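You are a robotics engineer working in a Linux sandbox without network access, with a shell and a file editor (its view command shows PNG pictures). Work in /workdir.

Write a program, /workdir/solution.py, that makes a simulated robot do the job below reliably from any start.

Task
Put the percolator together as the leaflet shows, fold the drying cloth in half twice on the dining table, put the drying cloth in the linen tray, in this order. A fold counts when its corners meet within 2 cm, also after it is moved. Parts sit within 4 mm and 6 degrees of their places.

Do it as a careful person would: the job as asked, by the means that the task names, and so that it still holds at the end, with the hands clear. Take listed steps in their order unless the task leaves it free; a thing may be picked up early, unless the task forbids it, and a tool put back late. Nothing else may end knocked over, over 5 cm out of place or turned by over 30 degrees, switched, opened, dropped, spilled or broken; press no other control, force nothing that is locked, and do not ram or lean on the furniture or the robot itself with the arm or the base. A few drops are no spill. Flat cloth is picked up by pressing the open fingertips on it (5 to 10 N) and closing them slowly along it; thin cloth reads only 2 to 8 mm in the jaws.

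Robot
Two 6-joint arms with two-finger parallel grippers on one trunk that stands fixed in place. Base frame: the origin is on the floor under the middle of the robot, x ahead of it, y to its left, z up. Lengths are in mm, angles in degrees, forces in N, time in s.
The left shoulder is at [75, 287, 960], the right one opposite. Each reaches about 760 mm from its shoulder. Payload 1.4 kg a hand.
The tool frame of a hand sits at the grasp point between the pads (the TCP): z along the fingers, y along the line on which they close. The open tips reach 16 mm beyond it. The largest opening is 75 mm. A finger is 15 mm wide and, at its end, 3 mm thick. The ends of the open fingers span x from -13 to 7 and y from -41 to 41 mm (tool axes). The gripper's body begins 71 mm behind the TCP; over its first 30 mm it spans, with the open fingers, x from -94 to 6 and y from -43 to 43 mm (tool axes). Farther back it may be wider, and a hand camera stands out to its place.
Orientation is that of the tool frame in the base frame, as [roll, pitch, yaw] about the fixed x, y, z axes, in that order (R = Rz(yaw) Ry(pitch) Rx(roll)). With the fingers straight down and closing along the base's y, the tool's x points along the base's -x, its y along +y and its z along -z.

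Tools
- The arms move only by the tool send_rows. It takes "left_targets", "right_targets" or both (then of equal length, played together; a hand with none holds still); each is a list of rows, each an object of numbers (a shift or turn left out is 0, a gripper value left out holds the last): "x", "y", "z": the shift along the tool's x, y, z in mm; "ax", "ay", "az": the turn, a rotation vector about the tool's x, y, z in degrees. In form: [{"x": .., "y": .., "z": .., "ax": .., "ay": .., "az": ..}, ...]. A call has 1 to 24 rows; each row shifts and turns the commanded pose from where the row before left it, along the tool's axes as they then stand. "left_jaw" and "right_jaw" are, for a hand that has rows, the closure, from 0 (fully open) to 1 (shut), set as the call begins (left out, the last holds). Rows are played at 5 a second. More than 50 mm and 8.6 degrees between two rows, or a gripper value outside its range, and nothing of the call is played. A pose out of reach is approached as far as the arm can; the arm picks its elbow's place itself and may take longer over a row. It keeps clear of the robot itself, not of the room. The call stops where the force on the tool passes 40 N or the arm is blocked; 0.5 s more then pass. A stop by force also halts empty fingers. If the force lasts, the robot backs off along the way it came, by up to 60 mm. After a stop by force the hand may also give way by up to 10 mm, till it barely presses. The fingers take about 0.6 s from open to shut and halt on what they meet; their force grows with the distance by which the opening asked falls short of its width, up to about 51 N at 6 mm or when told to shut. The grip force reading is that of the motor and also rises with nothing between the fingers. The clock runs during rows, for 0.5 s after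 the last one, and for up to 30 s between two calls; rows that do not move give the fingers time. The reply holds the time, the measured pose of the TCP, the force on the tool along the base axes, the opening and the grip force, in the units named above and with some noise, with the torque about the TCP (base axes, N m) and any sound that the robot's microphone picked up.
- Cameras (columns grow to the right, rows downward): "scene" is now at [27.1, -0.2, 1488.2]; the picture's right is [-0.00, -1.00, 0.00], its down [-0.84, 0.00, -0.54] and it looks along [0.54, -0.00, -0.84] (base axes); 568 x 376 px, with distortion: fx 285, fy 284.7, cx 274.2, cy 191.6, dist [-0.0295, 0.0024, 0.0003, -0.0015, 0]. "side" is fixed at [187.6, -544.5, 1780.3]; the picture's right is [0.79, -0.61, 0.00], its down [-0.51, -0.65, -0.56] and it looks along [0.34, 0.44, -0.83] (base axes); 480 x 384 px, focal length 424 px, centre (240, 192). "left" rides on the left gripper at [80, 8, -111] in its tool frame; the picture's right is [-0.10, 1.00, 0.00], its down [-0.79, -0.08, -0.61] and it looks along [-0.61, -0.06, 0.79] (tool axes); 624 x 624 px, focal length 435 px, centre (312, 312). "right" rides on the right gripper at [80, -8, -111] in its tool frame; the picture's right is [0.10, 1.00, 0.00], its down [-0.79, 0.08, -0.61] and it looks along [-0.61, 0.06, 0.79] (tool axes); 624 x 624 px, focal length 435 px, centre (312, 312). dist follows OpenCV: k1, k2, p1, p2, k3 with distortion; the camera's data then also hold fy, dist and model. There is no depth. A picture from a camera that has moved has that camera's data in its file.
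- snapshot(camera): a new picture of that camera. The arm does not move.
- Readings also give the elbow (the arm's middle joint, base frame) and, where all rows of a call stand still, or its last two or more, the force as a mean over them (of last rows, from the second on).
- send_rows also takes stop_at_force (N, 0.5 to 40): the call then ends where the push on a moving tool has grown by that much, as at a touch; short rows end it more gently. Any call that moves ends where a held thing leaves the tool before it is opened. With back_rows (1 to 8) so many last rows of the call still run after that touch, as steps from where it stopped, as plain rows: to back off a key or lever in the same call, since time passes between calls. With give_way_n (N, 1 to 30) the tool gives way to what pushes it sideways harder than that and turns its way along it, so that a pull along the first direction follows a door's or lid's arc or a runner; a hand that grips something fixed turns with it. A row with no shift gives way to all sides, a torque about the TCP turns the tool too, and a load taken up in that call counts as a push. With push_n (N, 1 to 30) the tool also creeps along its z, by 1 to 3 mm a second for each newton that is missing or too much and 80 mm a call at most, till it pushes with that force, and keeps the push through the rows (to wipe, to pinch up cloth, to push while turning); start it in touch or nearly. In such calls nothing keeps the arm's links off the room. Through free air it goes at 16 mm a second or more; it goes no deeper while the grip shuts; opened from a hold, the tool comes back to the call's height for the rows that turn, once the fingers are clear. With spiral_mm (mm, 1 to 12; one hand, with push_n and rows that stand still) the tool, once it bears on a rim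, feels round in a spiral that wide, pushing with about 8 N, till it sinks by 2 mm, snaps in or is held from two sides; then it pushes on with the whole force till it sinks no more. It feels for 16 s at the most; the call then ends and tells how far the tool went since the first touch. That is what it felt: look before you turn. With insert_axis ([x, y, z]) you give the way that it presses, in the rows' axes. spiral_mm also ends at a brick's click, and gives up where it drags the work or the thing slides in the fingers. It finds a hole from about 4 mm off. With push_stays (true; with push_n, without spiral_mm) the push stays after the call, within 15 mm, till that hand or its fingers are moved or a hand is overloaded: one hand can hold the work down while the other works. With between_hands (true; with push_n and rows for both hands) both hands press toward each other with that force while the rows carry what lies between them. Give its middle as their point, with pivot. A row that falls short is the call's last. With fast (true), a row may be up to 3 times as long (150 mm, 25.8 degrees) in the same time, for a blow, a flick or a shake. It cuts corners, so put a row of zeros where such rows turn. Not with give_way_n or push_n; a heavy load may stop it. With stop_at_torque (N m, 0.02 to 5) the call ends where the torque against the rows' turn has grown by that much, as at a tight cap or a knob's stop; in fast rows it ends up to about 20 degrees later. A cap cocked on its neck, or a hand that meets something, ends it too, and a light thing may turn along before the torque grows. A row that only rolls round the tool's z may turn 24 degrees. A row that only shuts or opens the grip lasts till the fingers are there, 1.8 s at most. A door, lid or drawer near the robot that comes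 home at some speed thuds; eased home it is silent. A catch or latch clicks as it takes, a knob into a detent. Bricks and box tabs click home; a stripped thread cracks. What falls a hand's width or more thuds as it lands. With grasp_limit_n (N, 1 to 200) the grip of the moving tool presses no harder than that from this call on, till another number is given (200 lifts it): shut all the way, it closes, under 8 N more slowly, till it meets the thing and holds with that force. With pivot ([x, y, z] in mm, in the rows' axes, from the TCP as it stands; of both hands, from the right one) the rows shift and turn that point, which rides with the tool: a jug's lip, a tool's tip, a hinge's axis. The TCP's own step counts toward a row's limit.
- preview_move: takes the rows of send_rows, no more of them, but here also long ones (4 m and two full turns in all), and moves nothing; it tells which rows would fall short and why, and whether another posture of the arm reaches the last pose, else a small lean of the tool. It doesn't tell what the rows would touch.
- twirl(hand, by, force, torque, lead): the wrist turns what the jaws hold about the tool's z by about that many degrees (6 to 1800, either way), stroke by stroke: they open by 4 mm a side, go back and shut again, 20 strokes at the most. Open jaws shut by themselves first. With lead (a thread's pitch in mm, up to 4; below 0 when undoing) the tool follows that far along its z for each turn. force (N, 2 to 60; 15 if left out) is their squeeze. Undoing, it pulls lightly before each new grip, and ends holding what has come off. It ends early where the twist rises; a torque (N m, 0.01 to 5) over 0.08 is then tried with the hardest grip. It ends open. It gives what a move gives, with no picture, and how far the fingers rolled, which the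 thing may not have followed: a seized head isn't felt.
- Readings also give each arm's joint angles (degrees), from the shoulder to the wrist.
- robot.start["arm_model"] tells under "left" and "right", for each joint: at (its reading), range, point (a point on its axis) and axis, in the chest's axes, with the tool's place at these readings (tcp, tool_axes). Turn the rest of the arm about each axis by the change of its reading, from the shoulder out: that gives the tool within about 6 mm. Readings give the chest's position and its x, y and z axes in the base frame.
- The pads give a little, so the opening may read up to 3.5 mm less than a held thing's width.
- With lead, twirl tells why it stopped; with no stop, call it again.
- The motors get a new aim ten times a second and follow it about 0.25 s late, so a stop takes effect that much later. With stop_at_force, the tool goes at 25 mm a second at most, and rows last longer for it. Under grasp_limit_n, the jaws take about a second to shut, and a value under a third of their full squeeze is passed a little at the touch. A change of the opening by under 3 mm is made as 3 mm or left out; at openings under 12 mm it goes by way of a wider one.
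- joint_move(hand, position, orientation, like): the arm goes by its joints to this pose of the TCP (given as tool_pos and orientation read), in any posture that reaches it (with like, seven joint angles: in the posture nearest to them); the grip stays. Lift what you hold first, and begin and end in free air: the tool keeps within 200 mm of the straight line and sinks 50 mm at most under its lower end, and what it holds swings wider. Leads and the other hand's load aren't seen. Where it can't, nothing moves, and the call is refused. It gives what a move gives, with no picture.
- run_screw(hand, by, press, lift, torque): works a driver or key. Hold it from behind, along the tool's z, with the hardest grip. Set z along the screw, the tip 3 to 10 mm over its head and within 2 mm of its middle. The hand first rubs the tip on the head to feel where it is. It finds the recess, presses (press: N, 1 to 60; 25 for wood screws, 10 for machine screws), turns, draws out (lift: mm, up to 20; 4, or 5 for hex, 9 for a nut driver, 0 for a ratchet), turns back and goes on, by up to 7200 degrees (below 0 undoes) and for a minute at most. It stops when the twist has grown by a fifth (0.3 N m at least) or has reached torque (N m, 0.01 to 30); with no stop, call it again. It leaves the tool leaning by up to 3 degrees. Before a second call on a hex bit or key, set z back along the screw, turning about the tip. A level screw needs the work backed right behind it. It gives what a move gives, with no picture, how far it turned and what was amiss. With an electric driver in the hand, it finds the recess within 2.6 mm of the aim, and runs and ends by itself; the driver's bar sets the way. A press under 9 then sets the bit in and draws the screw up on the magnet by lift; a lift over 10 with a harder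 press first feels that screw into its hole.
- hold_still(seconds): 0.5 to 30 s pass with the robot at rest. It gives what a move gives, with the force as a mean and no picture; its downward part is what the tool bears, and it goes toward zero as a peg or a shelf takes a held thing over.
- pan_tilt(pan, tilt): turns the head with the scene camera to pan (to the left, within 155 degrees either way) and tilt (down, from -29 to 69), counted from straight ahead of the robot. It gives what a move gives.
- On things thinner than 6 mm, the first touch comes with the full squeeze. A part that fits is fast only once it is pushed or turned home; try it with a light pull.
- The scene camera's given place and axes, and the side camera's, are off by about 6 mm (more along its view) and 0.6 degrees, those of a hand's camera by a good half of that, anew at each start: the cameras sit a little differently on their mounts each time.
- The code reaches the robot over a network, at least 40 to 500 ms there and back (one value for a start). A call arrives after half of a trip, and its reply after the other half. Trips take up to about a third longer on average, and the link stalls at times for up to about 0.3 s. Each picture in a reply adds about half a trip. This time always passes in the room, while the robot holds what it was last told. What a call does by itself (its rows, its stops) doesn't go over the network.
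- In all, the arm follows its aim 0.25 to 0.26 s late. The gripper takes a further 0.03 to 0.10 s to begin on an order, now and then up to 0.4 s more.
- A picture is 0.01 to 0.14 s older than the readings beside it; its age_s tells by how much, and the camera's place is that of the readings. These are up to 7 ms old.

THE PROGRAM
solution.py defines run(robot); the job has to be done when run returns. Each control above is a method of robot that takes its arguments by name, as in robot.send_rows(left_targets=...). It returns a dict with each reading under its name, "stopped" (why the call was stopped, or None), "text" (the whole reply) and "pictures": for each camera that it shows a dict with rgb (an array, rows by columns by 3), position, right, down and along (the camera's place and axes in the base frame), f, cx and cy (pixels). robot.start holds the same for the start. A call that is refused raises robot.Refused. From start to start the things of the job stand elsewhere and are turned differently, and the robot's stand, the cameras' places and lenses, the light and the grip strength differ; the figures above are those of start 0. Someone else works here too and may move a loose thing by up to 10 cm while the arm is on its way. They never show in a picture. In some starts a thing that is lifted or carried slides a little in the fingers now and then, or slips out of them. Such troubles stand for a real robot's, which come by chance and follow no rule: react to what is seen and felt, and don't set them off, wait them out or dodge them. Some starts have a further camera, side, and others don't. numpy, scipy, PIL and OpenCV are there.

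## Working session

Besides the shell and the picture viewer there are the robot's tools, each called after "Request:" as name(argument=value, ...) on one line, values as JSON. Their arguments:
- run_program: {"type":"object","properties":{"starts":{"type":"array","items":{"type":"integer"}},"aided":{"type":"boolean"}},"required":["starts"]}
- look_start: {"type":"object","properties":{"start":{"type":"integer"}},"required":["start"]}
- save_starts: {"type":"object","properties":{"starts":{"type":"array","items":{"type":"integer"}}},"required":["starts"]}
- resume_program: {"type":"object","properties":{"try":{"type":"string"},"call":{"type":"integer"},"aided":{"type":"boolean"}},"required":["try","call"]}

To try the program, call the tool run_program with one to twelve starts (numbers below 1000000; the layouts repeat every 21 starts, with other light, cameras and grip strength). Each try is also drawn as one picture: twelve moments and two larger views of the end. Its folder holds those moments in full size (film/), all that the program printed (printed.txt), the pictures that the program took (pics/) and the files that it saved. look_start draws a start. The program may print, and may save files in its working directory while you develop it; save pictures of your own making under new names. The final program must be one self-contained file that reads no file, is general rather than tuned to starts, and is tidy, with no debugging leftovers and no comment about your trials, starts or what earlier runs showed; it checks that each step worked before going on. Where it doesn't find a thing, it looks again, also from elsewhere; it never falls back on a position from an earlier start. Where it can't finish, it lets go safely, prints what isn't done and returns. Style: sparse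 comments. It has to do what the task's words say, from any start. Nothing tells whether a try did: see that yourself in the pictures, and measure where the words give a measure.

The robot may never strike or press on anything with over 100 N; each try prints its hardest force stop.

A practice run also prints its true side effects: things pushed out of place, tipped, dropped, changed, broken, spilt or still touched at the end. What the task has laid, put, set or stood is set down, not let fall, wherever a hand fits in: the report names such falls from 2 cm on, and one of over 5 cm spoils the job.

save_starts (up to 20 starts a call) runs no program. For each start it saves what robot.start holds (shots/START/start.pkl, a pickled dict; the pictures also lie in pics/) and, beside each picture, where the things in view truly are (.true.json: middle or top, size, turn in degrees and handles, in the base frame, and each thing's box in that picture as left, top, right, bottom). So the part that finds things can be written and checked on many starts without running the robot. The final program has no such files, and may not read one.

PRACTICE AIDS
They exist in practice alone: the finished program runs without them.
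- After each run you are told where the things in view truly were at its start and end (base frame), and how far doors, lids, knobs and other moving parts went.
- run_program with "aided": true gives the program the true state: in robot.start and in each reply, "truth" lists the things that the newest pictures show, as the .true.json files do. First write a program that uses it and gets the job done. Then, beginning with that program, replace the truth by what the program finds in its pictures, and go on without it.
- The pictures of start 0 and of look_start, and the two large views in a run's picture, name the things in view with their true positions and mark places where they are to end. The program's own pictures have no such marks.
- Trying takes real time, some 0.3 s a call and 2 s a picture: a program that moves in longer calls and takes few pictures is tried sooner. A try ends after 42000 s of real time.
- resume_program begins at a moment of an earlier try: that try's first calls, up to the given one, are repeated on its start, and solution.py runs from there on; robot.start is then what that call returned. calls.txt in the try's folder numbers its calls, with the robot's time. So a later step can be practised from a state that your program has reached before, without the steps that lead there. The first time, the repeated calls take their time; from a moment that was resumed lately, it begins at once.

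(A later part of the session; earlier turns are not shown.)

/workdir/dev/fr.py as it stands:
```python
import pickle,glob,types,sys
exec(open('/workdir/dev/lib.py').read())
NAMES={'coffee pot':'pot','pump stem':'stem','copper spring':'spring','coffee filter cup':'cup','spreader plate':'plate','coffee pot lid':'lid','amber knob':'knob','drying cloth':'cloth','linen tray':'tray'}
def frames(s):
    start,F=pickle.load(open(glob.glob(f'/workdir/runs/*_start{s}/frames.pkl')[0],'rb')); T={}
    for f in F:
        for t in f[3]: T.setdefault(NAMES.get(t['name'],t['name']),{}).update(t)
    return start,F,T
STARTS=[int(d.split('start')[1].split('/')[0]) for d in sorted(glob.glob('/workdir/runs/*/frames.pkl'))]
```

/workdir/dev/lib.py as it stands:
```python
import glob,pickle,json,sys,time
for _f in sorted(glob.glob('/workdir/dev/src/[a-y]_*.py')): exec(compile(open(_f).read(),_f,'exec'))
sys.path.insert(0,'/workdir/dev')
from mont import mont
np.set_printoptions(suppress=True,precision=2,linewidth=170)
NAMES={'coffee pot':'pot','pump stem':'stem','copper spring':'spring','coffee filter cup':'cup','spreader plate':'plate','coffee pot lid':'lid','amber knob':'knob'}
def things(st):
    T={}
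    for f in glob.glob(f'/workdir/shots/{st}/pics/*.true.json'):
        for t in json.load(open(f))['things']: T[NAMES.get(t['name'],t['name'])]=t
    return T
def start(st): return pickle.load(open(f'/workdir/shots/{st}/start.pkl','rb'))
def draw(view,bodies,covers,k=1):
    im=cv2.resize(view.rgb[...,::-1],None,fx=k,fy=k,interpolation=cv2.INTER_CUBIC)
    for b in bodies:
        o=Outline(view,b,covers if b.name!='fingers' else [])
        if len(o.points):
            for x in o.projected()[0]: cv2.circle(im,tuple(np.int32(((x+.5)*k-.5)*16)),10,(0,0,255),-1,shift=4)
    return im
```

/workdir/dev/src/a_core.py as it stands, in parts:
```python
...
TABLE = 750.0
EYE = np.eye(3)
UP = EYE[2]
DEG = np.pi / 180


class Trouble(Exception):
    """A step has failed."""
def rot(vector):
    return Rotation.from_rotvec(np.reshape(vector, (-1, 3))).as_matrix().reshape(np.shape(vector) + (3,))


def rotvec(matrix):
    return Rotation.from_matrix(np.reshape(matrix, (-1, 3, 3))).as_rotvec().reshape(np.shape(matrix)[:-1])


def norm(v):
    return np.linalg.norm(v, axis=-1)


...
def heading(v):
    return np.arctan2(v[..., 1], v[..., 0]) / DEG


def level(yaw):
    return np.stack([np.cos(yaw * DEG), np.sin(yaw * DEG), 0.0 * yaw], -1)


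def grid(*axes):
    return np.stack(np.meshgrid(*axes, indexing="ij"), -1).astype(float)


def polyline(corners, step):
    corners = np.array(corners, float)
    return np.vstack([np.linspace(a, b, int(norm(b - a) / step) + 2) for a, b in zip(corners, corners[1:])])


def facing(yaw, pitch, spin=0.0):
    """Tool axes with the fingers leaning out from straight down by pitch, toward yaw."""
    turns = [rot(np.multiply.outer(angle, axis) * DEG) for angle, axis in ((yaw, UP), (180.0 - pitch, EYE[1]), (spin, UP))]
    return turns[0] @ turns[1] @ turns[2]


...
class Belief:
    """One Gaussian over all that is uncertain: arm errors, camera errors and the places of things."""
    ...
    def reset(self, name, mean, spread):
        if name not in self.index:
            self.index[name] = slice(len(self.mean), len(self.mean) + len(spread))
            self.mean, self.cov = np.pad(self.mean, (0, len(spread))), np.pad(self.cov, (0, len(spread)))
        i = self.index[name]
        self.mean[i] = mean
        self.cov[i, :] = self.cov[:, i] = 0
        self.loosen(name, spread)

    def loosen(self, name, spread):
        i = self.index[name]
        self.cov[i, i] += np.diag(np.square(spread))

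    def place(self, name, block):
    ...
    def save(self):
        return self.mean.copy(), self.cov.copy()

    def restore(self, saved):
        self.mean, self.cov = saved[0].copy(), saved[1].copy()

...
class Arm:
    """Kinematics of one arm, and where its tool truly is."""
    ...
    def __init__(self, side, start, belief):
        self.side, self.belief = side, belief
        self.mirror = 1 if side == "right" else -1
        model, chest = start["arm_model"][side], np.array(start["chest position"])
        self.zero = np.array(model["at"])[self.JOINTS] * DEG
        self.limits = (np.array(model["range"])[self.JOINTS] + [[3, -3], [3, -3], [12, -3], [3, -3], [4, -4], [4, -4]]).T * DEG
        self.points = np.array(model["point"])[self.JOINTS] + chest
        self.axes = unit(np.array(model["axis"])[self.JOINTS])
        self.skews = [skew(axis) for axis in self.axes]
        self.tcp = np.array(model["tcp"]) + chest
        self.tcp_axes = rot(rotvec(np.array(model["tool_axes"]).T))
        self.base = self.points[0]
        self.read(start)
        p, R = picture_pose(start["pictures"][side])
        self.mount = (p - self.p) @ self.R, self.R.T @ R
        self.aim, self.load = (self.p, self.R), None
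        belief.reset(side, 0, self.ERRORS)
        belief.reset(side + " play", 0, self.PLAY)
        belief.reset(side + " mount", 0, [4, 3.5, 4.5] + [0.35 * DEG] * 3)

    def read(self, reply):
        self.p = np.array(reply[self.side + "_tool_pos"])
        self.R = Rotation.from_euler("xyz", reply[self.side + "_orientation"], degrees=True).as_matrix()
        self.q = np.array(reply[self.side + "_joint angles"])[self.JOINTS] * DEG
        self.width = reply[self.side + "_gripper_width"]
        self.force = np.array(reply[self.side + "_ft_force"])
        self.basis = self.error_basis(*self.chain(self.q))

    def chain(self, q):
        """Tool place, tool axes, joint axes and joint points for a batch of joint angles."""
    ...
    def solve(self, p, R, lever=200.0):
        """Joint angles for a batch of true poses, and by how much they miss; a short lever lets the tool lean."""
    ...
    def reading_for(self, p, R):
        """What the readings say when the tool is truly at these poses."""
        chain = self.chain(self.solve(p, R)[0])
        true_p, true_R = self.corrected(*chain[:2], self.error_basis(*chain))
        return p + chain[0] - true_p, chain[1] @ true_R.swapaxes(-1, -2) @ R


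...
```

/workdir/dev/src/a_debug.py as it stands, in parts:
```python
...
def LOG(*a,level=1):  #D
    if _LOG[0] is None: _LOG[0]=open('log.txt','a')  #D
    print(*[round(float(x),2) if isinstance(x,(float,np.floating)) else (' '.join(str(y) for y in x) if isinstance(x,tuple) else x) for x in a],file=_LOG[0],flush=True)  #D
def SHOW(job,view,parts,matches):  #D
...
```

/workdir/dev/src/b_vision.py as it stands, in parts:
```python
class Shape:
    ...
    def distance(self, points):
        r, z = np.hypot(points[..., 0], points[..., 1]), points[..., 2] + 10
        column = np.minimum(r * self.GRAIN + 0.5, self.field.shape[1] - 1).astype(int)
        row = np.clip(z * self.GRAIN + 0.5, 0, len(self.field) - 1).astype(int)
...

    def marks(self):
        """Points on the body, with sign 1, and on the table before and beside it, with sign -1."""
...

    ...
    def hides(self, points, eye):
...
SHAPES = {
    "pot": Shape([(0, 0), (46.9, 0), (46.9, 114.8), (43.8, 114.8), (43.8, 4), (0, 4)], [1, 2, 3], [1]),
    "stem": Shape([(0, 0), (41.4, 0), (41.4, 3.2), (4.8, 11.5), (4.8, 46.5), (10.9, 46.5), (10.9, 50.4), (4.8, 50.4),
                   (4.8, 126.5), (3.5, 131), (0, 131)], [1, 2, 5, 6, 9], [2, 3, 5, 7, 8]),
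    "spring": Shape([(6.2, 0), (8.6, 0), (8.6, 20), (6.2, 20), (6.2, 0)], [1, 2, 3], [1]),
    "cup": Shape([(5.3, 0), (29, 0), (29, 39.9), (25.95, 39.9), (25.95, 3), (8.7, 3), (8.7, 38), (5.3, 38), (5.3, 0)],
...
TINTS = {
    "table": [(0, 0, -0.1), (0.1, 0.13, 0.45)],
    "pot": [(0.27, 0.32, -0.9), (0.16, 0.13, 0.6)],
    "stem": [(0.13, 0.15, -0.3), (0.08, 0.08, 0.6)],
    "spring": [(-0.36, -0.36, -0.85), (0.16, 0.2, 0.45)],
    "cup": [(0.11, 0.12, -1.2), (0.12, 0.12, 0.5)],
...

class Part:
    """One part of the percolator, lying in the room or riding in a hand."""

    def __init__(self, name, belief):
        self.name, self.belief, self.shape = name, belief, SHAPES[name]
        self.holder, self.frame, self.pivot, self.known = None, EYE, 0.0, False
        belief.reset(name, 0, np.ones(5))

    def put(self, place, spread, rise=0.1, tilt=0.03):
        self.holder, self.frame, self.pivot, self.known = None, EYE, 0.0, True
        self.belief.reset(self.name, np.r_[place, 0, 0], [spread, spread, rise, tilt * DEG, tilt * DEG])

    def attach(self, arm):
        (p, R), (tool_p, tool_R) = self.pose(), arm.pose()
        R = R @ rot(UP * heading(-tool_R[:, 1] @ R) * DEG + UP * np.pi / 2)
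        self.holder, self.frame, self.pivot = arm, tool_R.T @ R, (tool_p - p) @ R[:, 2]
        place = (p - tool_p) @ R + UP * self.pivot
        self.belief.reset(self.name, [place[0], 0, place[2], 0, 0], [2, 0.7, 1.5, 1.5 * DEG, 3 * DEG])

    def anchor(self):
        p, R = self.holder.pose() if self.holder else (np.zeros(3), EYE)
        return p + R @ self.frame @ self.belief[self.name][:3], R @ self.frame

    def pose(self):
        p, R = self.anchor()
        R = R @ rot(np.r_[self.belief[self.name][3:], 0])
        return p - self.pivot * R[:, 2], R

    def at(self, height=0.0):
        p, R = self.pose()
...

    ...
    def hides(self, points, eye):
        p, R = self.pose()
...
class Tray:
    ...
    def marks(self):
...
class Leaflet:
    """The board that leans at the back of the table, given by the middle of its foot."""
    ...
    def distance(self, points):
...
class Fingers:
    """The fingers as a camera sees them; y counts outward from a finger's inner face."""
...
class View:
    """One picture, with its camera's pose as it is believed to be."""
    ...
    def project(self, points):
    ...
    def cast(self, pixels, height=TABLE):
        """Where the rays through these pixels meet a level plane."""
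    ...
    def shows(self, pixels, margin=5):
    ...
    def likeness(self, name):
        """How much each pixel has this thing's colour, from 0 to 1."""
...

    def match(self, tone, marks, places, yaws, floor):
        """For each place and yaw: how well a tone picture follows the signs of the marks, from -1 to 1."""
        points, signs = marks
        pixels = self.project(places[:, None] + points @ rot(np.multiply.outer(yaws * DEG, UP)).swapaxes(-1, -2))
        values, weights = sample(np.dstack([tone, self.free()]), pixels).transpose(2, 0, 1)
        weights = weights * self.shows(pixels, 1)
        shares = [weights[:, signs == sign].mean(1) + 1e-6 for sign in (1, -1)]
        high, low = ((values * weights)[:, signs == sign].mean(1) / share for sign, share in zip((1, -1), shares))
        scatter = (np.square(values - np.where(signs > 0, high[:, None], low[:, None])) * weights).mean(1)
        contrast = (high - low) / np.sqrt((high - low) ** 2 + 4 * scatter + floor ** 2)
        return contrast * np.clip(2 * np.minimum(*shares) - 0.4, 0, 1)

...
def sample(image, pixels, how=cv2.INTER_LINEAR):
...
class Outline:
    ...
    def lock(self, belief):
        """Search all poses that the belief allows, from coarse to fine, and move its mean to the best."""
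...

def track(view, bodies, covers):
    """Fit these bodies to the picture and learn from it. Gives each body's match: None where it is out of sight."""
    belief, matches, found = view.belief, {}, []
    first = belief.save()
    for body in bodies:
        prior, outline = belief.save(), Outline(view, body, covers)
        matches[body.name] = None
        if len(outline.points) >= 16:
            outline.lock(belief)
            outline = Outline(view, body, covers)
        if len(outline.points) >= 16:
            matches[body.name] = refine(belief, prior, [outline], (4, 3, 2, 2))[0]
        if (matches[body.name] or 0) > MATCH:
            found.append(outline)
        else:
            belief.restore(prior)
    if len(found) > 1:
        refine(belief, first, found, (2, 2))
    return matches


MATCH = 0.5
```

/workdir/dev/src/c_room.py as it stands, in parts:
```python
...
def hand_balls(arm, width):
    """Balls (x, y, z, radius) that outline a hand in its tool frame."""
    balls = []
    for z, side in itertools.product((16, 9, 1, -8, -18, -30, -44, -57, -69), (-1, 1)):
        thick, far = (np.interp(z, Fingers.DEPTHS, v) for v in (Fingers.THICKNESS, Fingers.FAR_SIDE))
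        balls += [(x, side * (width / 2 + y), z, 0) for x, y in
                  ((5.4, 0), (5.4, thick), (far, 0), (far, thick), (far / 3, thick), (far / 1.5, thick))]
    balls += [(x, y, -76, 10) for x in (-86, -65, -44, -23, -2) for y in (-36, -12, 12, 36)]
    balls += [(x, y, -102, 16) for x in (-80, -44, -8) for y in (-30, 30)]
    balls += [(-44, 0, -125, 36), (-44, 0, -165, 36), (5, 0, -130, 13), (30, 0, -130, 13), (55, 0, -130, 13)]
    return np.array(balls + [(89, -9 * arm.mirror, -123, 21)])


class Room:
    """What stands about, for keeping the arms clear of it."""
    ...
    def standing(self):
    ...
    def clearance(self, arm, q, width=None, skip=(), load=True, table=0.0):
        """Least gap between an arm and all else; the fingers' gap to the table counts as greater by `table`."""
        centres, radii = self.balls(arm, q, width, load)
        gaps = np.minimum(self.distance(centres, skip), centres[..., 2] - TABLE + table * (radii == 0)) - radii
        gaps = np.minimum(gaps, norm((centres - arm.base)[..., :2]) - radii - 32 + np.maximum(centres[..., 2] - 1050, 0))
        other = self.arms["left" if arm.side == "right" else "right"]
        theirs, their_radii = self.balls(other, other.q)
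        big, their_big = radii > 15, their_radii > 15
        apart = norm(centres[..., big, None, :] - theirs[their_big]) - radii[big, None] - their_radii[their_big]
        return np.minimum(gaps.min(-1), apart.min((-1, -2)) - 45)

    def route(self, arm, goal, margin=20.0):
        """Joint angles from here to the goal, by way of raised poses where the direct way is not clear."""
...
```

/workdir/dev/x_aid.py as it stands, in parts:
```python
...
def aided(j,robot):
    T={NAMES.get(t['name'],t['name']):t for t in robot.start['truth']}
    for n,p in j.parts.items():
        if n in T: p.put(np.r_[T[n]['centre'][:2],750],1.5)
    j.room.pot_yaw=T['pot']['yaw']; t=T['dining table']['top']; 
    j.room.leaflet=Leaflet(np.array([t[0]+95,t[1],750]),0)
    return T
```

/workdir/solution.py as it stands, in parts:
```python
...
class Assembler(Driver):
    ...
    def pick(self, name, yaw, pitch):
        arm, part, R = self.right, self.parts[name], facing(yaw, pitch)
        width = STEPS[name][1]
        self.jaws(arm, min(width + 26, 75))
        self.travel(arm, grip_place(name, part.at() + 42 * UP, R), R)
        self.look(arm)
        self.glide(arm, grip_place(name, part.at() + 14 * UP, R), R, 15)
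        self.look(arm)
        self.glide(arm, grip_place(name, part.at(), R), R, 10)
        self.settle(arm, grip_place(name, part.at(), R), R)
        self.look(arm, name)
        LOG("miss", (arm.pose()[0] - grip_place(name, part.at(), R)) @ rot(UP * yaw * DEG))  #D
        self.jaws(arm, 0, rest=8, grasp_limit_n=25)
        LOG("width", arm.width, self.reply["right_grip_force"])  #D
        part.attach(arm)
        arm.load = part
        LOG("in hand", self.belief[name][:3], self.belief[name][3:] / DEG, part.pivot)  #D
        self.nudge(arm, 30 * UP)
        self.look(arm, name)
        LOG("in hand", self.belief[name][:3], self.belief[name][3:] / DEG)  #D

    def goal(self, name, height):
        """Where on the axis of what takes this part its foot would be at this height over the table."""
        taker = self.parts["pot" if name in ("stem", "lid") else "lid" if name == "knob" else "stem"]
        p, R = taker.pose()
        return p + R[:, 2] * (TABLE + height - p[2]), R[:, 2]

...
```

View /workdir/pics/m.png

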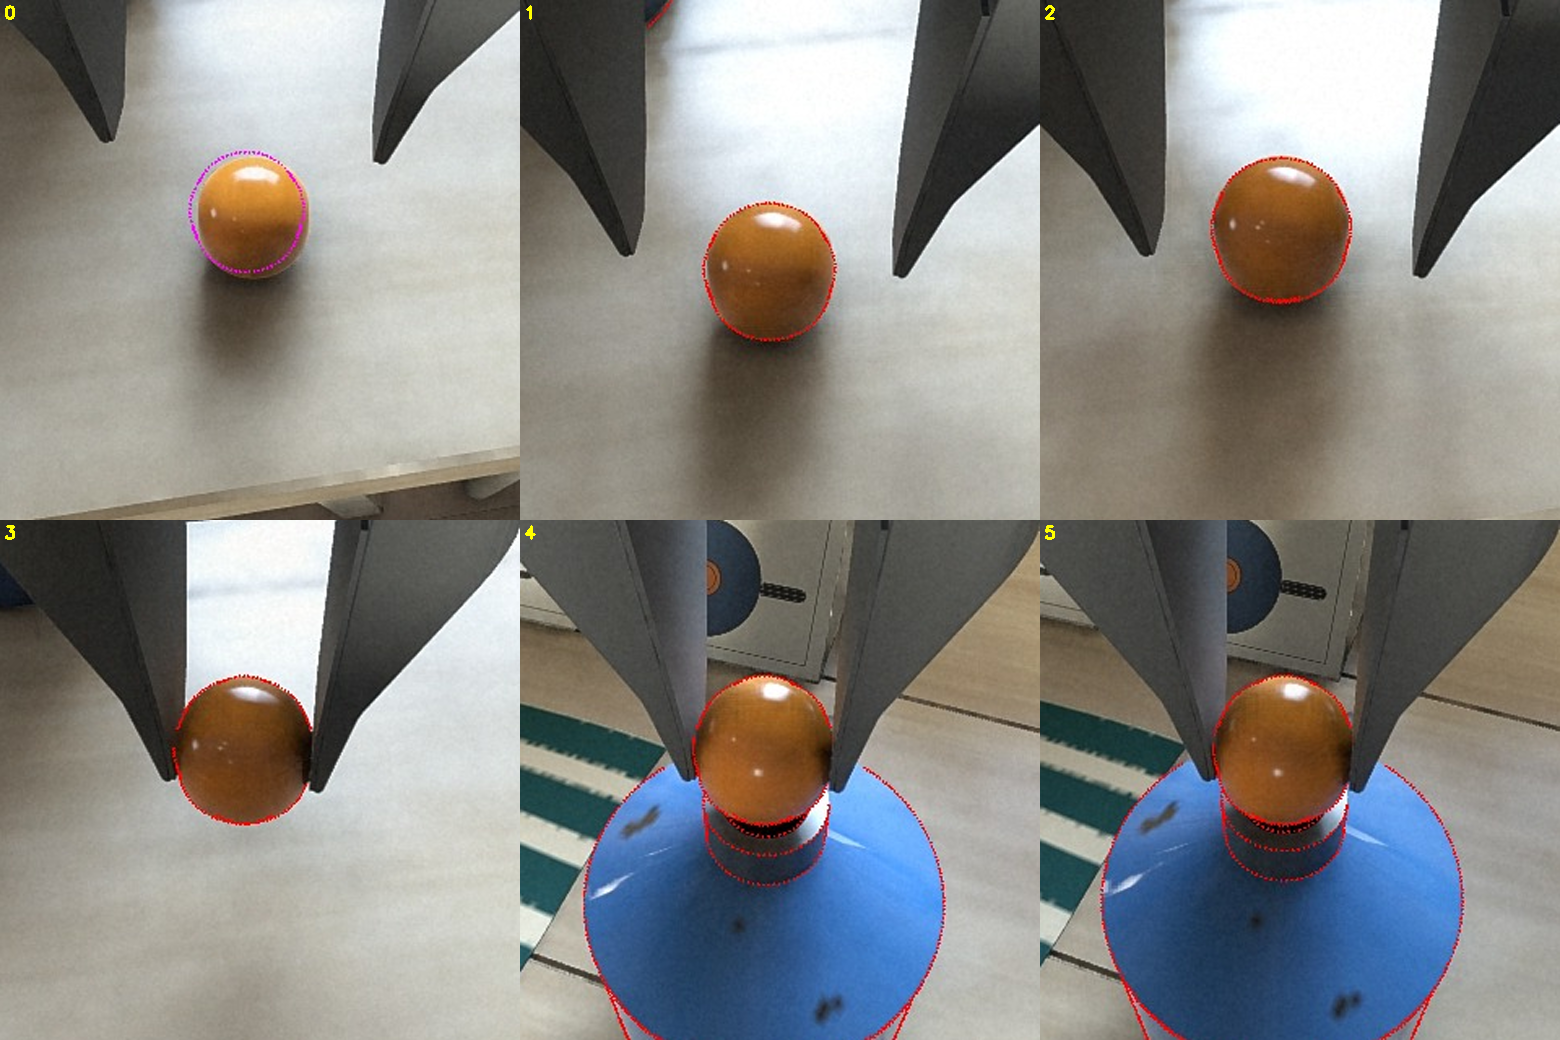

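```bash
cd /workdir/dev
python3 - <<'E'
p='src/a_core.py'; s=open(p).read()
s=s.replace('''    def loosen(self, name, spread):
        i = self.index[name]
        self.cov[i, i] += np.diag(np.square(spread))
''','''    def loosen(self, names, spread):
        """Allow for a change that these blocks have all made alike."""
        change = sum(self.place(name, np.diag(spread)) for name in names)
        self.cov = self.cov + change.T @ change
''').replace("        self.loosen(name, spread)\n","        self.cov[i, i] = np.diag(np.square(spread))\n")
open(p,'w').write(s)
p='src/b_vision.py'; s=open(p).read()
a=s.index('class Part:'); b=s.index('    def anchor(self):')
s=s[:a]+'''class Part:
    """One part of the percolator, standing in the room or riding in a hand."""

    def __init__(self, name, belief):
        self.name, self.belief, self.shape = name, belief, SHAPES[name]
        self.holder, self.hold, self.frame, self.pivot = None, None, EYE, 0.0
        self.known = self.sure = self.seated = False
        belief.reset(name, 0, np.ones(5))

    def put(self, place, spread, rise=0.1, tilt=0.03):
        self.holder, self.frame, self.pivot, self.known = None, EYE, 0.0, True
        self.belief.reset(self.name, np.r_[place, 0, 0], [spread, spread, rise, tilt * DEG, tilt * DEG])

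    def attach(self, arm):
        """From here on its place counts from the TCP, in upright axes with y along the jaws' travel."""
        (p, R), (tool_p, tool_R) = self.pose(), arm.pose()
        R = R @ rot(UP * heading(-tool_R[:, 1] @ R) * DEG + UP * np.pi / 2)
        self.holder, self.frame, self.pivot = arm, tool_R.T @ R, (tool_p - p) @ R[:, 2]
        self.hold = np.r_[(p - tool_p) @ R[:, 0], 0, 0, 0, 0]
        self.belief.reset(self.name, self.hold, np.zeros(5))

'''+s[b:]
s=s.replace('''def track(view, bodies, covers):''','''def track(view, bodies, covers, lock=True):''').replace('''        if len(outline.points) >= 16:
            outline.lock(belief)''','''        if len(outline.points) >= 16 and lock:
            outline.lock(belief)''')
s=s.replace("\n\nMATCH = 0.5\n","").rstrip('\n')+'\n'
open(p,'w').write(s)
p='src/a_core.py'; s=open(p).read(); s=s.replace("DEG = np.pi / 180\n","DEG = np.pi / 180\nMATCH = 0.5\n"); open(p,'w').write(s)
p='src/c_room.py'; s=open(p).read()
s=s.replace("(89, -9 * arm.mirror, -123, 21)","(87, -9 * arm.mirror, -123, 20)").replace("apart.min((-1, -2)) - 45","apart.min((-1, -2)) - 25")
open(p,'w').write(s)
E
cat > src/d_drive.py <<'E'


def between(start, goal, step, turn=7.5):
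    """Poses along the straight way to the goal, at most a step and a turn apart."""
    swing = rotvec(goal[1] @ start[1].T)
    count = int(max(norm(goal[0] - start[0]) / step, norm(swing) / DEG / turn)) + 1
    return [(start[0] + (goal[0] - start[0]) * k / count, rot(swing * k / count) @ start[1]) for k in range(1, count + 1)]


class Driver:
    """Moves the arms in true coordinates and takes the pictures."""

    def __init__(self, robot):
        self.robot, self.belief = robot, Belief()
        self.room = Room(self.belief)
        self.room.arms = self.arms = {side: Arm(side, robot.start, self.belief) for side in ("left", "right")}
        self.left, self.right, self.parts = self.arms["left"], self.arms["right"], self.room.parts
        self.fingers = {side: Fingers(arm) for side, arm in self.arms.items()}

    def take(self, reply, moved=()):
        cut_short = reply["stopped"] or "short" in reply["text"]
        for arm in self.arms.values():
            arm.read(reply)
            if cut_short and arm in moved:
                arm.aim = arm.p, arm.R
        self.reply = reply  #D
        if "short" in reply["text"]: LOG("SHORT", " | ".join(l for l in reply["text"].splitlines() if "short" in l)[:600])  #D
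        if reply["stopped"]: LOG("STOP", reply["stopped"])  #D
        LOG("   t", reply["time"], *[(a.side[0], a.pose()[0].round(1), (a.p - a.aim[0]).round(1), a.force, a.width) for a in moved], level=2)  #D
        return reply["stopped"]

    def play(self, paths, rest=1, **options):
        """Send the arms through these poses, given as the readings count; says why they stopped, if they did."""
        count, rows = max(map(len, paths.values())) + rest, {}
        for arm, path in paths.items():
            path = [arm.aim] + list(path)
            path += path[-1:] * (count + 1 - len(path))
            rows[arm] = [(dict(zip(("x", "y", "z", "ax", "ay", "az"),
                                   map(float, np.r_[(b[0] - a[0]) @ a[1], rotvec(a[1].T @ b[1]) / DEG]))), b)
                         for a, b in zip(path, path[1:])]
        for k in range(0, count, 24):
            for arm in rows:
                arm.aim = rows[arm][k:k + 24][-1][1]
            targets = {arm.side + "_targets": [row for row, _ in rows[arm][k:k + 24]] for arm in rows}
            stopped = self.take(self.robot.send_rows(**targets, **options), rows)
            if stopped:
                return stopped
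        return None

    def glide(self, arm, p, R, step=30.0, **options):
        """Straight to a true pose."""
        return self.play({arm: between(arm.aim, arm.reading_for(p, R), step)}, **options)

    def nudge(self, arm, shift, turn=np.zeros(3), step=20.0, via=(), **options):
        """Shift the commanded pose, by way of points given from the end."""
        end, R, path = arm.aim[0] + shift, rot(turn) @ arm.aim[1], [arm.aim]
        for offset in [*via, 0]:
            path += between(path[-1], (end + offset, R), step)
        return self.play({arm: path[1:]}, **options)

    def settle(self, arm, p, R, within=1.0, tries=4):
        for _ in range(tries):
            now_p, now_R = arm.pose()
            turn = rotvec(R @ now_R.T)
            if norm(p - now_p) < within and norm(turn) < within * DEG or self.nudge(arm, p - now_p, turn):
                return

    def travel(self, arm, p, R, lever=200.0):
        """To a true pose by a clear way."""
        qs = self.room.route(arm, arm.solve(p, R, lever)[0])
        poses, path, step = list(zip(*arm.chain(qs)[:2])), [arm.aim], 32 if arm.load else 45
        for pose, after in zip(poses, poses[1:] + [None]):
            if after is None or len(between(path[-1], after, step)) > 1:
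                path += between(path[-1], pose, step + 3, 8.3)
        stopped = self.play({arm: path[1:]}, rest=2)
        if stopped:
            raise Trouble(f"the {arm.side} arm was stopped on its way: {stopped}")
        if norm(arm.aim[0] - arm.p) > 7 or norm(rotvec(arm.aim[1] @ arm.R.T)) > 2.5 * DEG:
            LOG("RESYNC", arm.aim[0] - arm.p, rotvec(arm.aim[1] @ arm.R.T) / DEG)  #D
            arm.aim = arm.p, arm.R

    def park(self, arm):
        p = np.array([190, -520 * arm.mirror, 1020.0])
        if norm(arm.pose()[0] - p) > 30:
            self.travel(arm, p, facing(-55 * arm.mirror, 5))

    def jaws(self, arm, width, rest=3, **options):
        return self.play({arm: []}, rest, **{arm.side + "_jaw": float(np.clip(1 - width / 75, 0, 1))}, **options)

    def view(self, camera):
        picture = self.robot.snapshot(camera=camera)["pictures"][camera]
        return View(picture, camera, self.belief, self.arms.get(camera))

    def covers(self, view):
        things = [part for part in self.parts.values() if part.known] + [self.room.leaflet, self.fingers.get(view.name)]
        return [thing for thing in things if thing]

    def calibrate(self, arm):
        """Find how the hand's camera sits, from its own fingers."""
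        for width in (75, 24, 48):
            self.jaws(arm, width, rest=5)
            view = self.view(arm.side)
            match = track(view, [self.fingers[arm.side]], [])
            LOG("calibrate", arm.side, match, self.belief[arm.side + " mount"])  #D
E
cat > src/e_find.py <<'E'


BY_SIZE = ("pot", "lid", "cup", "plate", "stem", "knob", "spring")
SPOTS = grid(np.arange(190, 860, 4), np.arange(-660, 240, 4), [TABLE]).reshape(-1, 3)


class Finder(Driver):
    """Finds the things on the table, and finds them again when they have been moved."""

    def __init__(self, robot):
        super().__init__(robot)
        self.scene, self.pot_votes, self.first_places = None, np.zeros(36), []

    def survey(self):
        for arm in self.arms.values():
            self.park(arm)
            self.calibrate(arm)
        self.overview()
        for name in BY_SIZE:
            if not self.parts[name].sure:
                self.locate(self.parts[name])
        self.first_places = [part.at() for part in self.parts.values()]
        track(self.scene, self.loose(), self.covers(self.scene))
        self.find_furniture(self.scene)

    def overview(self):
        self.park(self.right)
        self.scene = self.view("scene")
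        self.find_furniture(self.scene)
        for part in self.loose():
            if not part.sure:
                self.search(self.scene, part)
        self.vote_on_pot(self.scene)
        SHOW(self, self.scene, self.loose(), {})  #D

    def loose(self):
        return [self.parts[name] for name in BY_SIZE if not self.parts[name].seated and not self.parts[name].holder]

    def stack(self):
        return [part for part in self.parts.values() if part.seated or part.name == "pot"]

    def find_furniture(self, view):
        tints, tray = view.tints(), self.room.tray
        foot, yaw, score = self.sweep(view, -np.clip(tints[..., 2], -1.2, 0.3), Leaflet.marks(), (480, 820), (-300, 400), 20, 0.1)
        LOG("leaflet", foot, yaw, score)  #D
        if score > 0.8:
            self.room.leaflet = Leaflet(foot, yaw)
        warmth = np.clip(-tints[..., 0] - tints[..., 1], -0.05, 0.5)
        place, yaw, score = self.sweep(view, warmth, tray.marks(), (280, 740), (100, 760), 90, 0.05)
        LOG("tray", place, yaw, score)  #D
        if score > 0.58:
            tray.put(place, yaw, 12)

    @staticmethod
    def sweep(view, tone, marks, xs, ys, turn, floor):
        """The place and yaw at which the marks fit best, coarsely and then finely."""
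        xs, ys, yaws = np.arange(*xs, 12), np.arange(*ys, 12), np.arange(-turn, turn + 1, 10)
        for blur in (2.0, 1.5):
            tries, smooth = grid(xs, ys, [TABLE]).reshape(-1, 3), cv2.GaussianBlur(tone, (0, 0), blur)
            scores = np.array([view.match(smooth, marks, tries, yaw, floor) for yaw in yaws])
            k, i = np.unravel_index(scores.argmax(), scores.shape)
            place, yaw = tries[i], yaws[k]
            xs, ys, yaws = place[0] + np.arange(-15, 16, 3), place[1] + np.arange(-15, 16, 3), yaw + np.arange(-8, 9, 2)
        return place, yaw, scores.max()

    @staticmethod
    def colour_fit(view, part, places):
        tone = view.likeness(part.name) - view.likeness("table")
        return view.match(tone, part.shape.marks(), places, heading(places - view.pose()[0]), 0.8)

    def move(self, part, place, spread):
        shift = (place - part.at()) * [1, 1, 0]
        for rider in self.stack() if part.name == "pot" else []:
            rider.put(rider.at() + shift, spread, 0.5, 0.3)
        part.put(place, spread)

    def search(self, view, part):
        """Look for a part anywhere in a picture: its colour proposes places, its edges decide."""
        eye, pixels = view.pose()[0], view.project(SPOTS + part.shape.height / 4 * UP)
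        glow = cv2.dilate(view.likeness(part.name) * view.free(), None, iterations=4)
        coloured = view.shows(pixels) & (sample(glow, pixels.reshape(2, -1, 2)).ravel() > 0.4)
        places, behind = SPOTS[coloured], view.cast(pixels[coloured])
        others = [cover for cover in self.covers(view) if cover not in (self.stack() if part.name == "pot" else [part])]
        for other in others:
            free = ~other.hides(behind, eye)
            if other in self.room.standing():
                free &= norm((places - other.at())[:, :2]) > other.shape.radius + part.shape.radius - 8
            places, behind = places[free], behind[free]
        if not len(places):
            return False
        scores, before, known, best = self.colour_fit(view, part, places), self.belief.save(), part.known, (0, None)
        for _ in range(4):
            place, score = places[scores.argmax()], scores.max()
            if score < (0.5 if view.arm else 0.3):
                break
            scores[norm(places - place) < part.shape.radius + 12] = 0
            self.move(part, place, 5)
            match = track(view, [part], self.covers(view))[part.name] or 0
            LOG("    candidate", part.name, place[:2], score, match)  #D
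            if match > 0.62 and match + score > best[0]:
                best = match + score, part.at()
            self.belief.restore(before)
        part.known = known
        if best[0]:
            self.move(part, best[1], 30)
            track(view, [part], self.covers(view), lock=False)
            self.belief.loosen([part.name], [1, 1, 0, 0, 0])
            part.sure = bool(view.arm)
            LOG("found", part.name, view.name, part.at())  #D
            if part.name == "pot":
                self.pot_votes *= 0
        return bool(best[0])

    def vote_on_pot(self, view):
        """Which way spout and handle stand out, from all pictures so far."""
        pot, eye = self.parts["pot"], view.pose()[0]
        if pot.known:
            wings = polyline([(66, 0, 45), (76, 0, 62), (76, 0, 92)], 6)
            points = np.vstack([wings, wings * [-1, 1, 1]]) @ rot(np.outer(np.arange(36) * 5 * DEG, UP)).swapaxes(-1, -2) + pot.at()
            pixels = view.project(points)
            counted = view.shows(pixels) & (sample(view.free(), pixels) > 0.9)
            for part in self.room.standing():
                counted[counted] = ~part.hides(view.cast(pixels[counted]), eye)
            tone = cv2.dilate(np.maximum(view.likeness("pot"), view.tints()[..., 2] < -1.2), None)
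            self.pot_votes += ((sample(tone, pixels) - 0.4) * counted).sum(1)
            self.room.pot_yaw = 5.0 * self.pot_votes.argmax()

    def scan(self, view, wanted=None):
        """Fit all loose parts to a hand's picture, and search it for those that are not where they were."""
        parts = [part for part in self.loose() if part.known]
        for part in parts:
            self.belief.loosen([part.name], [0.4, 0.4, 0, 0, 0])
        matches = track(view, parts, self.covers(view))
        SHOW(self, view, parts, matches)  #D
        for part in self.loose():
            match = matches.get(part.name)
            if match is not None and match > MATCH:
                part.sure = part.sure or match > 0.62 and self.colour_fit(view, part, part.at()[None])[0] > 0.5
            elif match is not None and self.in_plain_sight(view, part):
                LOG("DOUBT", part.name, match)  #D
                part.sure = False
            if not part.sure or part is wanted and (match or 0) < MATCH:
                if self.search(view, part):
                    matches[part.name] = 1.0
        if (matches.get("pot") or 0) > MATCH:
            self.vote_on_pot(view)
        return matches

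    def in_plain_sight(self, view, part):
        points = part.shape.marks()[0][:48] + part.at()
        seen = view.shows(view.project(points))
        for cover in self.covers(view):
            if cover is not part:
                seen[seen] = ~cover.hides(points[seen], view.pose()[0])
        return seen.mean() > 0.7

    def lookout(self, arm, target, swing=0.0, height=185.0):
        """A picture from where this hand's camera has a clear view of the target."""
        swings, pitches = grid(np.arange(-60, 61, 15), np.arange(-14, 56, 8)).reshape(-1, 2).T
        R = facing(heading(target - arm.base) + swings, pitches)
        p = target + height * R[..., 2] / R[:, 2:, 2]
        q, miss = arm.solve(p, R)
        cost = (np.abs(swings - swing) + np.abs(pitches - 10) + 1000 * (miss > 1)
                + 10 * np.maximum(35 - self.room.clearance(arm, q), 0))
        rim = target + 12 * level(np.arange(0, 360, 90)) + 4 * UP
        for part in self.room.standing():
            if norm((part.at() - target)[:2]) > 25:
                cost += [150 * part.hides(rim, eye).mean() for eye in p + R @ arm.mount[0]]
        self.travel(arm, p[cost.argmin()], R[cost.argmin()])
        return self.view(arm.side)

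    def locate(self, part):
        """Make sure of where a part stands, looking from more and more places."""
        part.sure = False
        for attempt in range(3):
            for swing in (0, 45, -45):
                if part.known and not part.sure:
                    self.scan(self.lookout(self.right, part.at() * [1, 1, 0] + TABLE * UP, swing), part)
            if part.sure:
                return
            part.known, pot = part.name == "pot" and part.known, self.parts["pot"]
            if attempt == 1:
                middle = pot.at() if pot.known else self.right.base * [0, 1, 0] + [450, 0, TABLE]
                for yaw, swing in ((0, 45), (-40, -45), (40, 45), (-100, 0), (180, 0), (110, 0)):
                    self.scan(self.lookout(self.right, middle + 150 * level(yaw), swing), part)
                    if part.sure:
                        return
            elif attempt == 0:
                self.overview()
        raise Trouble(f"the {part.name} was not found")
E
cat > src/f_assemble.py <<'E'


# Per part: the height of the fingertips on it and its width there; then the heights of its foot over the table
# where it meets what takes it and where it is seated.
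STEPS = {
    "stem": (106.0, 9.6, 115.0, 4.0),
    "spring": (6.0, 17.2, 135.0, 55.0),
    "cup": (27.0, 58.0, 135.0, 75.0),
    "plate": (5.5, 22.0, 135.0, 115.0),
    "lid": (35.0, 29.0, 115.0, 108.0),
    "knob": (10.5, 29.7, 153.6, 145.4),
}
PITCHES = np.arange(0.0, 61.0, 5.0)
SWINGS = np.arange(-100.0, 101.0, 10.0)


def grip_place(name, foot, R):
    return foot + STEPS[name][0] * UP - 15 * R[..., 2]


def jaw_gap(name):
    return min(STEPS[name][1] + 22, 75)


class Assembler(Finder):
    """Stacks the parts in the pot with the right hand."""

    def stances(self, name, foot, lifts, width, wanted, skip):
        """For every pitch: the cost and the tool axes of the best stance to hold a part on a plumb line over foot."""
        arm = self.right
        R = facing(heading(foot - arm.base) + SWINGS, PITCHES[:, None])
        q, miss = arm.solve(grip_place(name, foot + np.reshape(lifts, (-1, 1, 1, 1)) * UP, R), R)
        gap = self.room.clearance(arm, q, width, skip, load=False, table=20).min(0)
        cramped = np.maximum(6 - np.minimum(q - arm.limits[0], arm.limits[1] - q).min((0, -1)) / DEG, 0)
        cost = (30 * np.square(np.maximum(1 - gap / wanted, 0)) + 100 * (gap < 0) + 200 * (miss.max(0) > 0.5)
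                + 1.5 * cramped + 0.05 * np.abs(SWINGS))
        self.gaps = gap[np.arange(len(PITCHES)), cost.argmin(1)]  #D
        return cost.min(1), R[np.arange(len(PITCHES)), cost.argmin(1)]

    def pick_stances(self, part, foot):
        skip = self.stack() + [part] if foot[2] > TABLE + 20 else [part]
        return self.stances(part.name, foot, (0, 15, 40), jaw_gap(part.name), 12, skip)

    def fit_stances(self, part):
        _, width, entry, seat = STEPS[part.name]
        lifts = (seat + 10 * (part.name == "spring"), entry, max(entry, 135) + 22)
        return self.stances(part.name, self.parts["pot"].at(), lifts, width + 5, 6, [part] + [p for p in self.stack() if p.seated])

    def plan(self, part):
        """Tool axes for taking the part and for putting it, and the spot for a change of grip where one is needed."""
        (pick_cost, pick_R), (fit_cost, fit_R) = self.pick_stances(part, part.at()), self.fit_stances(part)
        fit_cost = fit_cost + 0.25 * np.abs(PITCHES - 10)
        k = (pick_cost + fit_cost).argmin()
        best = pick_cost[k] + fit_cost[k] - 20, pick_R[k], fit_R[k], None
        LOG("plan", PITCHES[k], pick_cost[k], fit_cost[k])  #D
        if pick_cost[k] + fit_cost[k] > (pick_cost + 0.1 * PITCHES).min() + fit_cost.min() + 20:
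            for spot in self.free_spots(part):
                spot_cost, spot_R = self.pick_stances(part, spot)
                costs = pick_cost + spot_cost + 0.1 * PITCHES + (spot_cost + fit_cost).min()
                k = costs.argmin()
                if costs[k] < best[0]:
                    best = costs[k], pick_R[k], spot_R[k], spot
                    LOG("plan staged", PITCHES[k], pick_cost[k], spot_cost[k], costs[k], spot)  #D
        if best[0] > 190:
            raise Trouble(f"the {part.name} is out of reach")
        return best[1:]

    def free_spots(self, part, count=8):
        """Bare spots of the table, between the places where things have stood."""
        spots = np.array([a + t * (b - a) for a, b in itertools.permutations(self.first_places, 2) for t in (0, 0.2, 0.4)])
        cloth = np.vstack([self.scene.cloth()[::5], [0, 0, 0]])
        room = np.minimum(self.room.distance(spots + 15 * UP, [part]), norm(spots[:, None] - cloth).min(1) + 30)
        merit = np.minimum(room - part.shape.radius, 70) - 0.3 * np.abs(norm((spots - self.right.base)[:, :2]) - 430).clip(70)
        merit[room < part.shape.radius + 25] = -np.inf
        for _ in range(count):
            if merit.max() > -np.inf:
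                spot = spots[merit.argmax()]
                merit[norm(spots - spot) < 35] = -np.inf
                yield spot

    def sight(self, part):
        """Look at a part that is about to be taken, which must still be where it was."""
        before = part.at()
        self.belief.loosen([part.name], [1.5, 1.5, 0, 0, 0])
        if (self.scan(self.view("right"), part).get(part.name) or 0) < MATCH:
            part.sure = False
        if not part.sure or norm(part.at() - before) > 15:
            raise Trouble(f"the {part.name} is not where it was")

    def pick(self, part, R):
        arm, name = self.right, part.name
        self.jaws(arm, jaw_gap(name))
        self.travel(arm, grip_place(name, part.at() + 42 * UP, R), R)
        for lift in (16, 0):
            self.sight(part)
            self.glide(arm, grip_place(name, part.at() + lift * UP, R), R, 12)
        self.sight(part)
        self.settle(arm, grip_place(name, part.at(), R), R)
        LOG("miss", (arm.pose()[0] - grip_place(name, part.at(), R)) @ rot(UP * heading(R[:, 1]) * DEG - UP * np.pi / 2))  #D
        self.jaws(arm, 0, rest=8, grasp_limit_n=25)
        LOG("width", arm.width, self.reply["right_grip_force"])  #D
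        if not -4.5 < arm.width - STEPS[name][1] < 2:
            part.sure = False
            raise Trouble(f"the jaws missed the {name}")
        part.attach(arm)
        arm.load, part.seated = part, False
        self.nudge(arm, 30 * UP, step=12)
        self.check(part)

    def check(self, part):
        """Measure how the part sits in the hand and where the pot and its parts are."""
        arm, belief = self.right, self.belief
        if arm.width < STEPS[part.name][1] - 6:
            raise Trouble(f"the {part.name} slipped out")
        view = self.view("right")
        tight = np.array([1.5, 0.7, 0.4, 0.7 * DEG, 1 * DEG] if part.name == "knob" else [2, 0.7, 1, 1.5 * DEG, 3 * DEG])
        saved = belief.save()
        for spread in (tight, np.array([5, 1, 5, 2 * DEG, 10 * DEG])):
            belief.reset(part.name, part.hold, spread)
            match, hold = track(view, [part], self.covers(view))[part.name], belief[part.name].copy()
            belief.restore(saved)
            belief.reset(part.name, hold, np.zeros(5))
            if match is None or match > 0.6:
                break
        if spread is not tight and (match or 0) > MATCH:
            LOG("SLID", part.hold, hold)  #D
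            part.hold = hold
        stack = sorted(self.stack(), key=lambda thing: BY_SIZE.index(thing.name))
        for thing in stack[1:]:
            belief.loosen([thing.name], [0.3, 0.3, 0.05, 0.03 * DEG, 0.03 * DEG])
        for spread in (0.3, 4.0):
            belief.loosen([thing.name for thing in stack], [spread, spread, 0, 0, 0])
            matches = track(view, stack, self.covers(view))
            if matches["pot"] is None or any((value or 0) > MATCH for value in matches.values()):
                break
        matches[part.name] = match
        SHOW(self, view, stack + [part], matches)  #D
        LOG("   off", *self.offset(part), "tilt", part.pose()[1][:2, 2] / DEG, "F", arm.force[2], "hand", hold[:3], hold[3:] / DEG)  #D
        return matches

    def taker(self, part):
        return self.parts[{"stem": "pot", "lid": "pot", "knob": "lid"}.get(part.name, "stem")]

    def goal(self, part, height):
        """Where on the axis of what takes this part its foot would be at this height over the table."""
        p, R = self.taker(part).pose()
        return p + R[:, 2] * (TABLE + height - p[2])

    def offset(self, part):
        foot = part.at()
        return (foot - self.goal(part, foot[2] - TABLE))[:2], foot[2] - TABLE

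    def steer(self, part, place, hop=True, **options):
        """Bring the held part's foot to a place, upright. A hop leaves the joints' friction alike each time."""
        (foot, R), (tool, tool_R) = part.pose(), self.right.pose()
        turn = np.cross(R[:, 2], UP)
        turn *= hop and norm(turn) > 0.8 * DEG
        via = [7 * UP + 3 * tool_R[:, 1], 3 * UP, 1 * UP] if hop else []
        return self.nudge(self.right, place + rot(turn) @ (tool - foot) - tool, turn, 12, via, rest=2, **options)

    def insert(self, part, bias):
        """Line the part up just over its seat's mouth and lower it; tells whether it went in."""
        entry, arm = STEPS[part.name][2], self.right
        for k in range(6):
            self.steer(part, self.goal(part, entry + 2.5 + 3 * (k == 0)) + bias)
            self.check(part)
            offset, height = self.offset(part)
            if norm(offset - bias[:2]) < (0.4 if part.name == "knob" else 0.7) and height < entry + 6:
                break
        self.nudge(arm, (entry - 7 - height) * UP, step=2.5, rest=2)
        self.check(part)
        return self.offset(part)[1] < entry - 3.5

    def lower(self, part, seat, place=None):
        """Lower the held part till it bears; gives the height that it has reached."""
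        height, stalls = self.offset(part)[1], 0
        while height > seat + 0.3 and stalls < 2:
            target = max(seat - 2.5, height - 25)
            goal = self.goal(part, target) if place is None else place + target * UP
            if part.name not in ("stem", "lid") or stalls:
                goal[:2] = part.at()[:2]
            self.steer(part, goal, hop=False, stop_at_force=12)
            self.check(part)
            height, before = self.offset(part)[1], height
            stalls += before - height < 1 or height < seat + 1.5
        return height

    def let_go(self, part, height):
        arm, place = self.right, part.at()
        self.jaws(arm, min(STEPS[part.name][1] + 7, 75), rest=5)
        arm.load = None
        part.put(np.r_[place[:2], TABLE + height], 1.5, 0.3, 0.2)
        self.nudge(arm, (max(STEPS[part.name][2] - height + 25, 40) if height else 42) * UP, step=15)

    def set_down(self, part, spot, R):
        arm = self.right
        self.travel(arm, grip_place(part.name, spot + 25 * UP, R), R)
        self.check(part)
        self.steer(part, spot + 12 * UP)
        self.lower(part, 0.0, spot)
        self.let_go(part, 0.0)

    def fit(self, part, R):
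        arm, (_, _, entry, seat) = self.right, STEPS[part.name]
        self.travel(arm, grip_place(part.name, self.parts["pot"].at(max(entry, 135) + 22), R), R)
        if (self.check(part)[self.taker(part).name] or 0) < MATCH:
            raise Trouble("the pot is not where it was")
        ahead, aside = np.cross(R[:, 1], UP), R[:, 1]
        for x, y in ((0, 0), (0, 0), (1, 0), (-1, 0), (0, 1), (0, -1), (2, 0), (-2, 0), (1, 1), (-1, -1), (1, -1), (-1, 1), (3, 0), (-3, 0)):
            LOG("try", x, y)  #D
            if self.insert(part, (0.7 if part.name == "knob" else 1.3) * (x * ahead + y * aside)):
                if self.lower(part, seat + 6 * (part.name == "spring")) < seat + (12 if part.name == "spring" else 3):
                    self.let_go(part, seat)
                    part.seated = True
                    return
            self.nudge(arm, (entry + 3 - self.offset(part)[1] + np.clip(arm.p[2] - arm.aim[0][2], 0, 20)) * UP, step=12)
            self.check(part)
        raise Trouble(f"the {part.name} does not go in")

    def mount(self, part):
        for _ in range(3):
            if not part.sure:
                self.locate(part)
            pick_R, put_R, spot = self.plan(part)
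            self.pick(part, pick_R)
            if spot is None:
                return self.fit(part, put_R)
            self.set_down(part, spot, put_R)
E
python3 - <<'E'
p='/workdir/dev/src/b_vision.py'; s=open(p).read()
s=s.replace('''    def match(self, tone''','''    def teal(self):
        tints = self.tints()
        return cv2.morphologyEx(np.uint8((tints[..., 0] > 0.42) & (tints[..., 1] < 0.5 * tints[..., 0] + 0.05)), cv2.MORPH_OPEN, np.ones((2, 2)))

    def cloth(self, height=TABLE + 2):
        """The points of the cloth's dark stripes, taken to lie at this height."""
        return self.cast(np.argwhere(self.teal())[:, ::-1], height)

    def match(self, tone''')
open(p,'w').write(s)
E
cat > p7.py <<'E'
from fr import *
import os
for s in range(21):
    st=start(s); T=things(s); j=Assembler(types.SimpleNamespace(start=st)); a=j.right; t0=time.time()
    for n,p in j.parts.items(): p.put(np.r_[T[n]['centre'][:2],750],1.5) if n in T else None
    j.room.pot_yaw=T['pot']['yaw']; t=T['dining table']['top']; j.room.leaflet=Leaflet(np.array([t[0]+95,t[1],750]),0)
    j.left.q=j.left.solve(np.array([190,520,1020.]),facing(55,5))[0]; j.first_places=[p.at() for p in j.parts.values() if p.known]; j.scene=View(st['pictures']['scene'],'scene',j.belief); o=''
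    for n in STEPS:
        p=j.parts[n]
        if not p.known: continue
        try:
            R,R2,spot=j.plan(p); k=int(round(np.arccos(-R[2,2])/DEG/5)); c=j.pick_stances(p,p.at())[0][k]; g=j.gaps[k]; j.fit_stances(p); g2=j.gaps[k]
            o+=f" {n} p{5*k} g{g:.0f}/"+(f"{g2:.0f}" if spot is None else f"STAGE{spot[:2].round().astype(int).tolist()}")+('!' if c>25 else '')
        except Trouble as e: o+=f' {n} FAIL'
        p.put(j.parts['pot'].at(STEPS[n][3]),1); p.seated=True
    print(s,o,round(time.time()-t0))
E
python3 p7.py; rm -f log.txt
```

```text
0  stem p25 g87/28 spring p50 g8/STAGE[560, -406] cup p15 g18/6 plate p15 g15/27 lid p30 g51/41 knob p15 g14/55 6
1  stem p20 g92/29 spring p25 g15/8 cup p10 g16/6 plate p10 g18/27 lid p40 g13/40 knob p10 g29/55 4
2  stem p15 g91/29 spring p25 g23/8 cup p10 g10/6 plate p10 g24/27 lid p10 g33/42 knob p10 g14/55 4
3  stem p15 g67/29 spring p10 g13/8 cup p10 g25/6 plate p10 g24/27 lid p20 g31/41 knob p10 g13/55 5
4  stem p15 g65/29 spring p10 g14/8 cup p10 g35/6 plate p10 g13/27 lid p30 g25/41 knob p30 g16/53 5
5  stem p15 g89/29 spring p10 g24/8 cup p10 g18/6 plate p10 g16/27 lid p45 g24/40 knob p40 g9/53 5
6  stem p20 g94/29 spring p5 g12/5 cup p10 g45/6 plate p10 g12/27 lid p30 g51/41 knob p10 g21/55 5
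7  stem p20 g89/29 spring p5 g7/5 cup p10 g20/6 plate p10 g17/27 lid p35 g38/41 knob p10 g21/55 5
8  stem p20 g61/29 spring p50 g7/STAGE[556, -423] cup p10 g23/6 plate p30 g11/26 lid p50 g37/40 knob p10 g13/55 6
9  stem p15 g83/29 spring p40 g11/STAGE[419, -347] cup p30 g12/5 plate p10 g11/27 lid p10 g53/42 knob p10 g29/55 7
10  stem p15 g95/29 spring p20 g20/10 cup p10 g24/6 plate p10 g13/27 lid p40 g51/40 knob p10 g16/55 5
11  stem p15 g48/29 spring p5 g10/5 cup p10 g11/6 plate p10 g15/27 lid p15 g30/42 knob p10 g21/55 5
12  stem p20 g78/29 spring p20 g-6/10! cup p10 g10/6 plate p10 g24/27 lid p40 g49/40 knob p10 g12/55 5
13  stem p15 g62/29 spring p15 g16/10 cup p10 g34/6 plate p35 g12/26 lid p40 g31/40 knob p10 g26/55 5
14  stem p15 g78/29 spring p5 g10/5 cup p10 g19/6 plate p10 g13/27 lid p35 g51/41 knob p10 g11/55 5
15  stem p40 g32/22 spring p10 g12/8 cup p10 g45/6 plate p10 g11/27 lid p20 g48/41 knob p10 g13/55 5
16  stem p20 g80/29 spring p40 g10/STAGE[528, -426] cup p10 g45/6 plate p10 g14/27 lid p55 g23/40 knob p10 g11/55 7
17  stem p20 g77/29 spring p35 g10/3 cup p10 g31/6 plate p30 g15/26 lid p25 g52/41 knob p10 g14/55 5
18  stem p15 g71/29 spring p10 g13/8 cup p10 g29/6 plate p10 g19/27 lid p30 g13/41 knob p10 g18/55 5
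19  stem p25 g87/28 spring p25 g21/8 cup p15 g45/6 plate p10 g22/27 lid p30 g51/41 knob p15 g28/55 5
20  stem p20 g63/29 spring p10 g17/8 cup p10 g40/6 plate p10 g21/27 lid p45 g15/40 knob p10 g13/55 5
```

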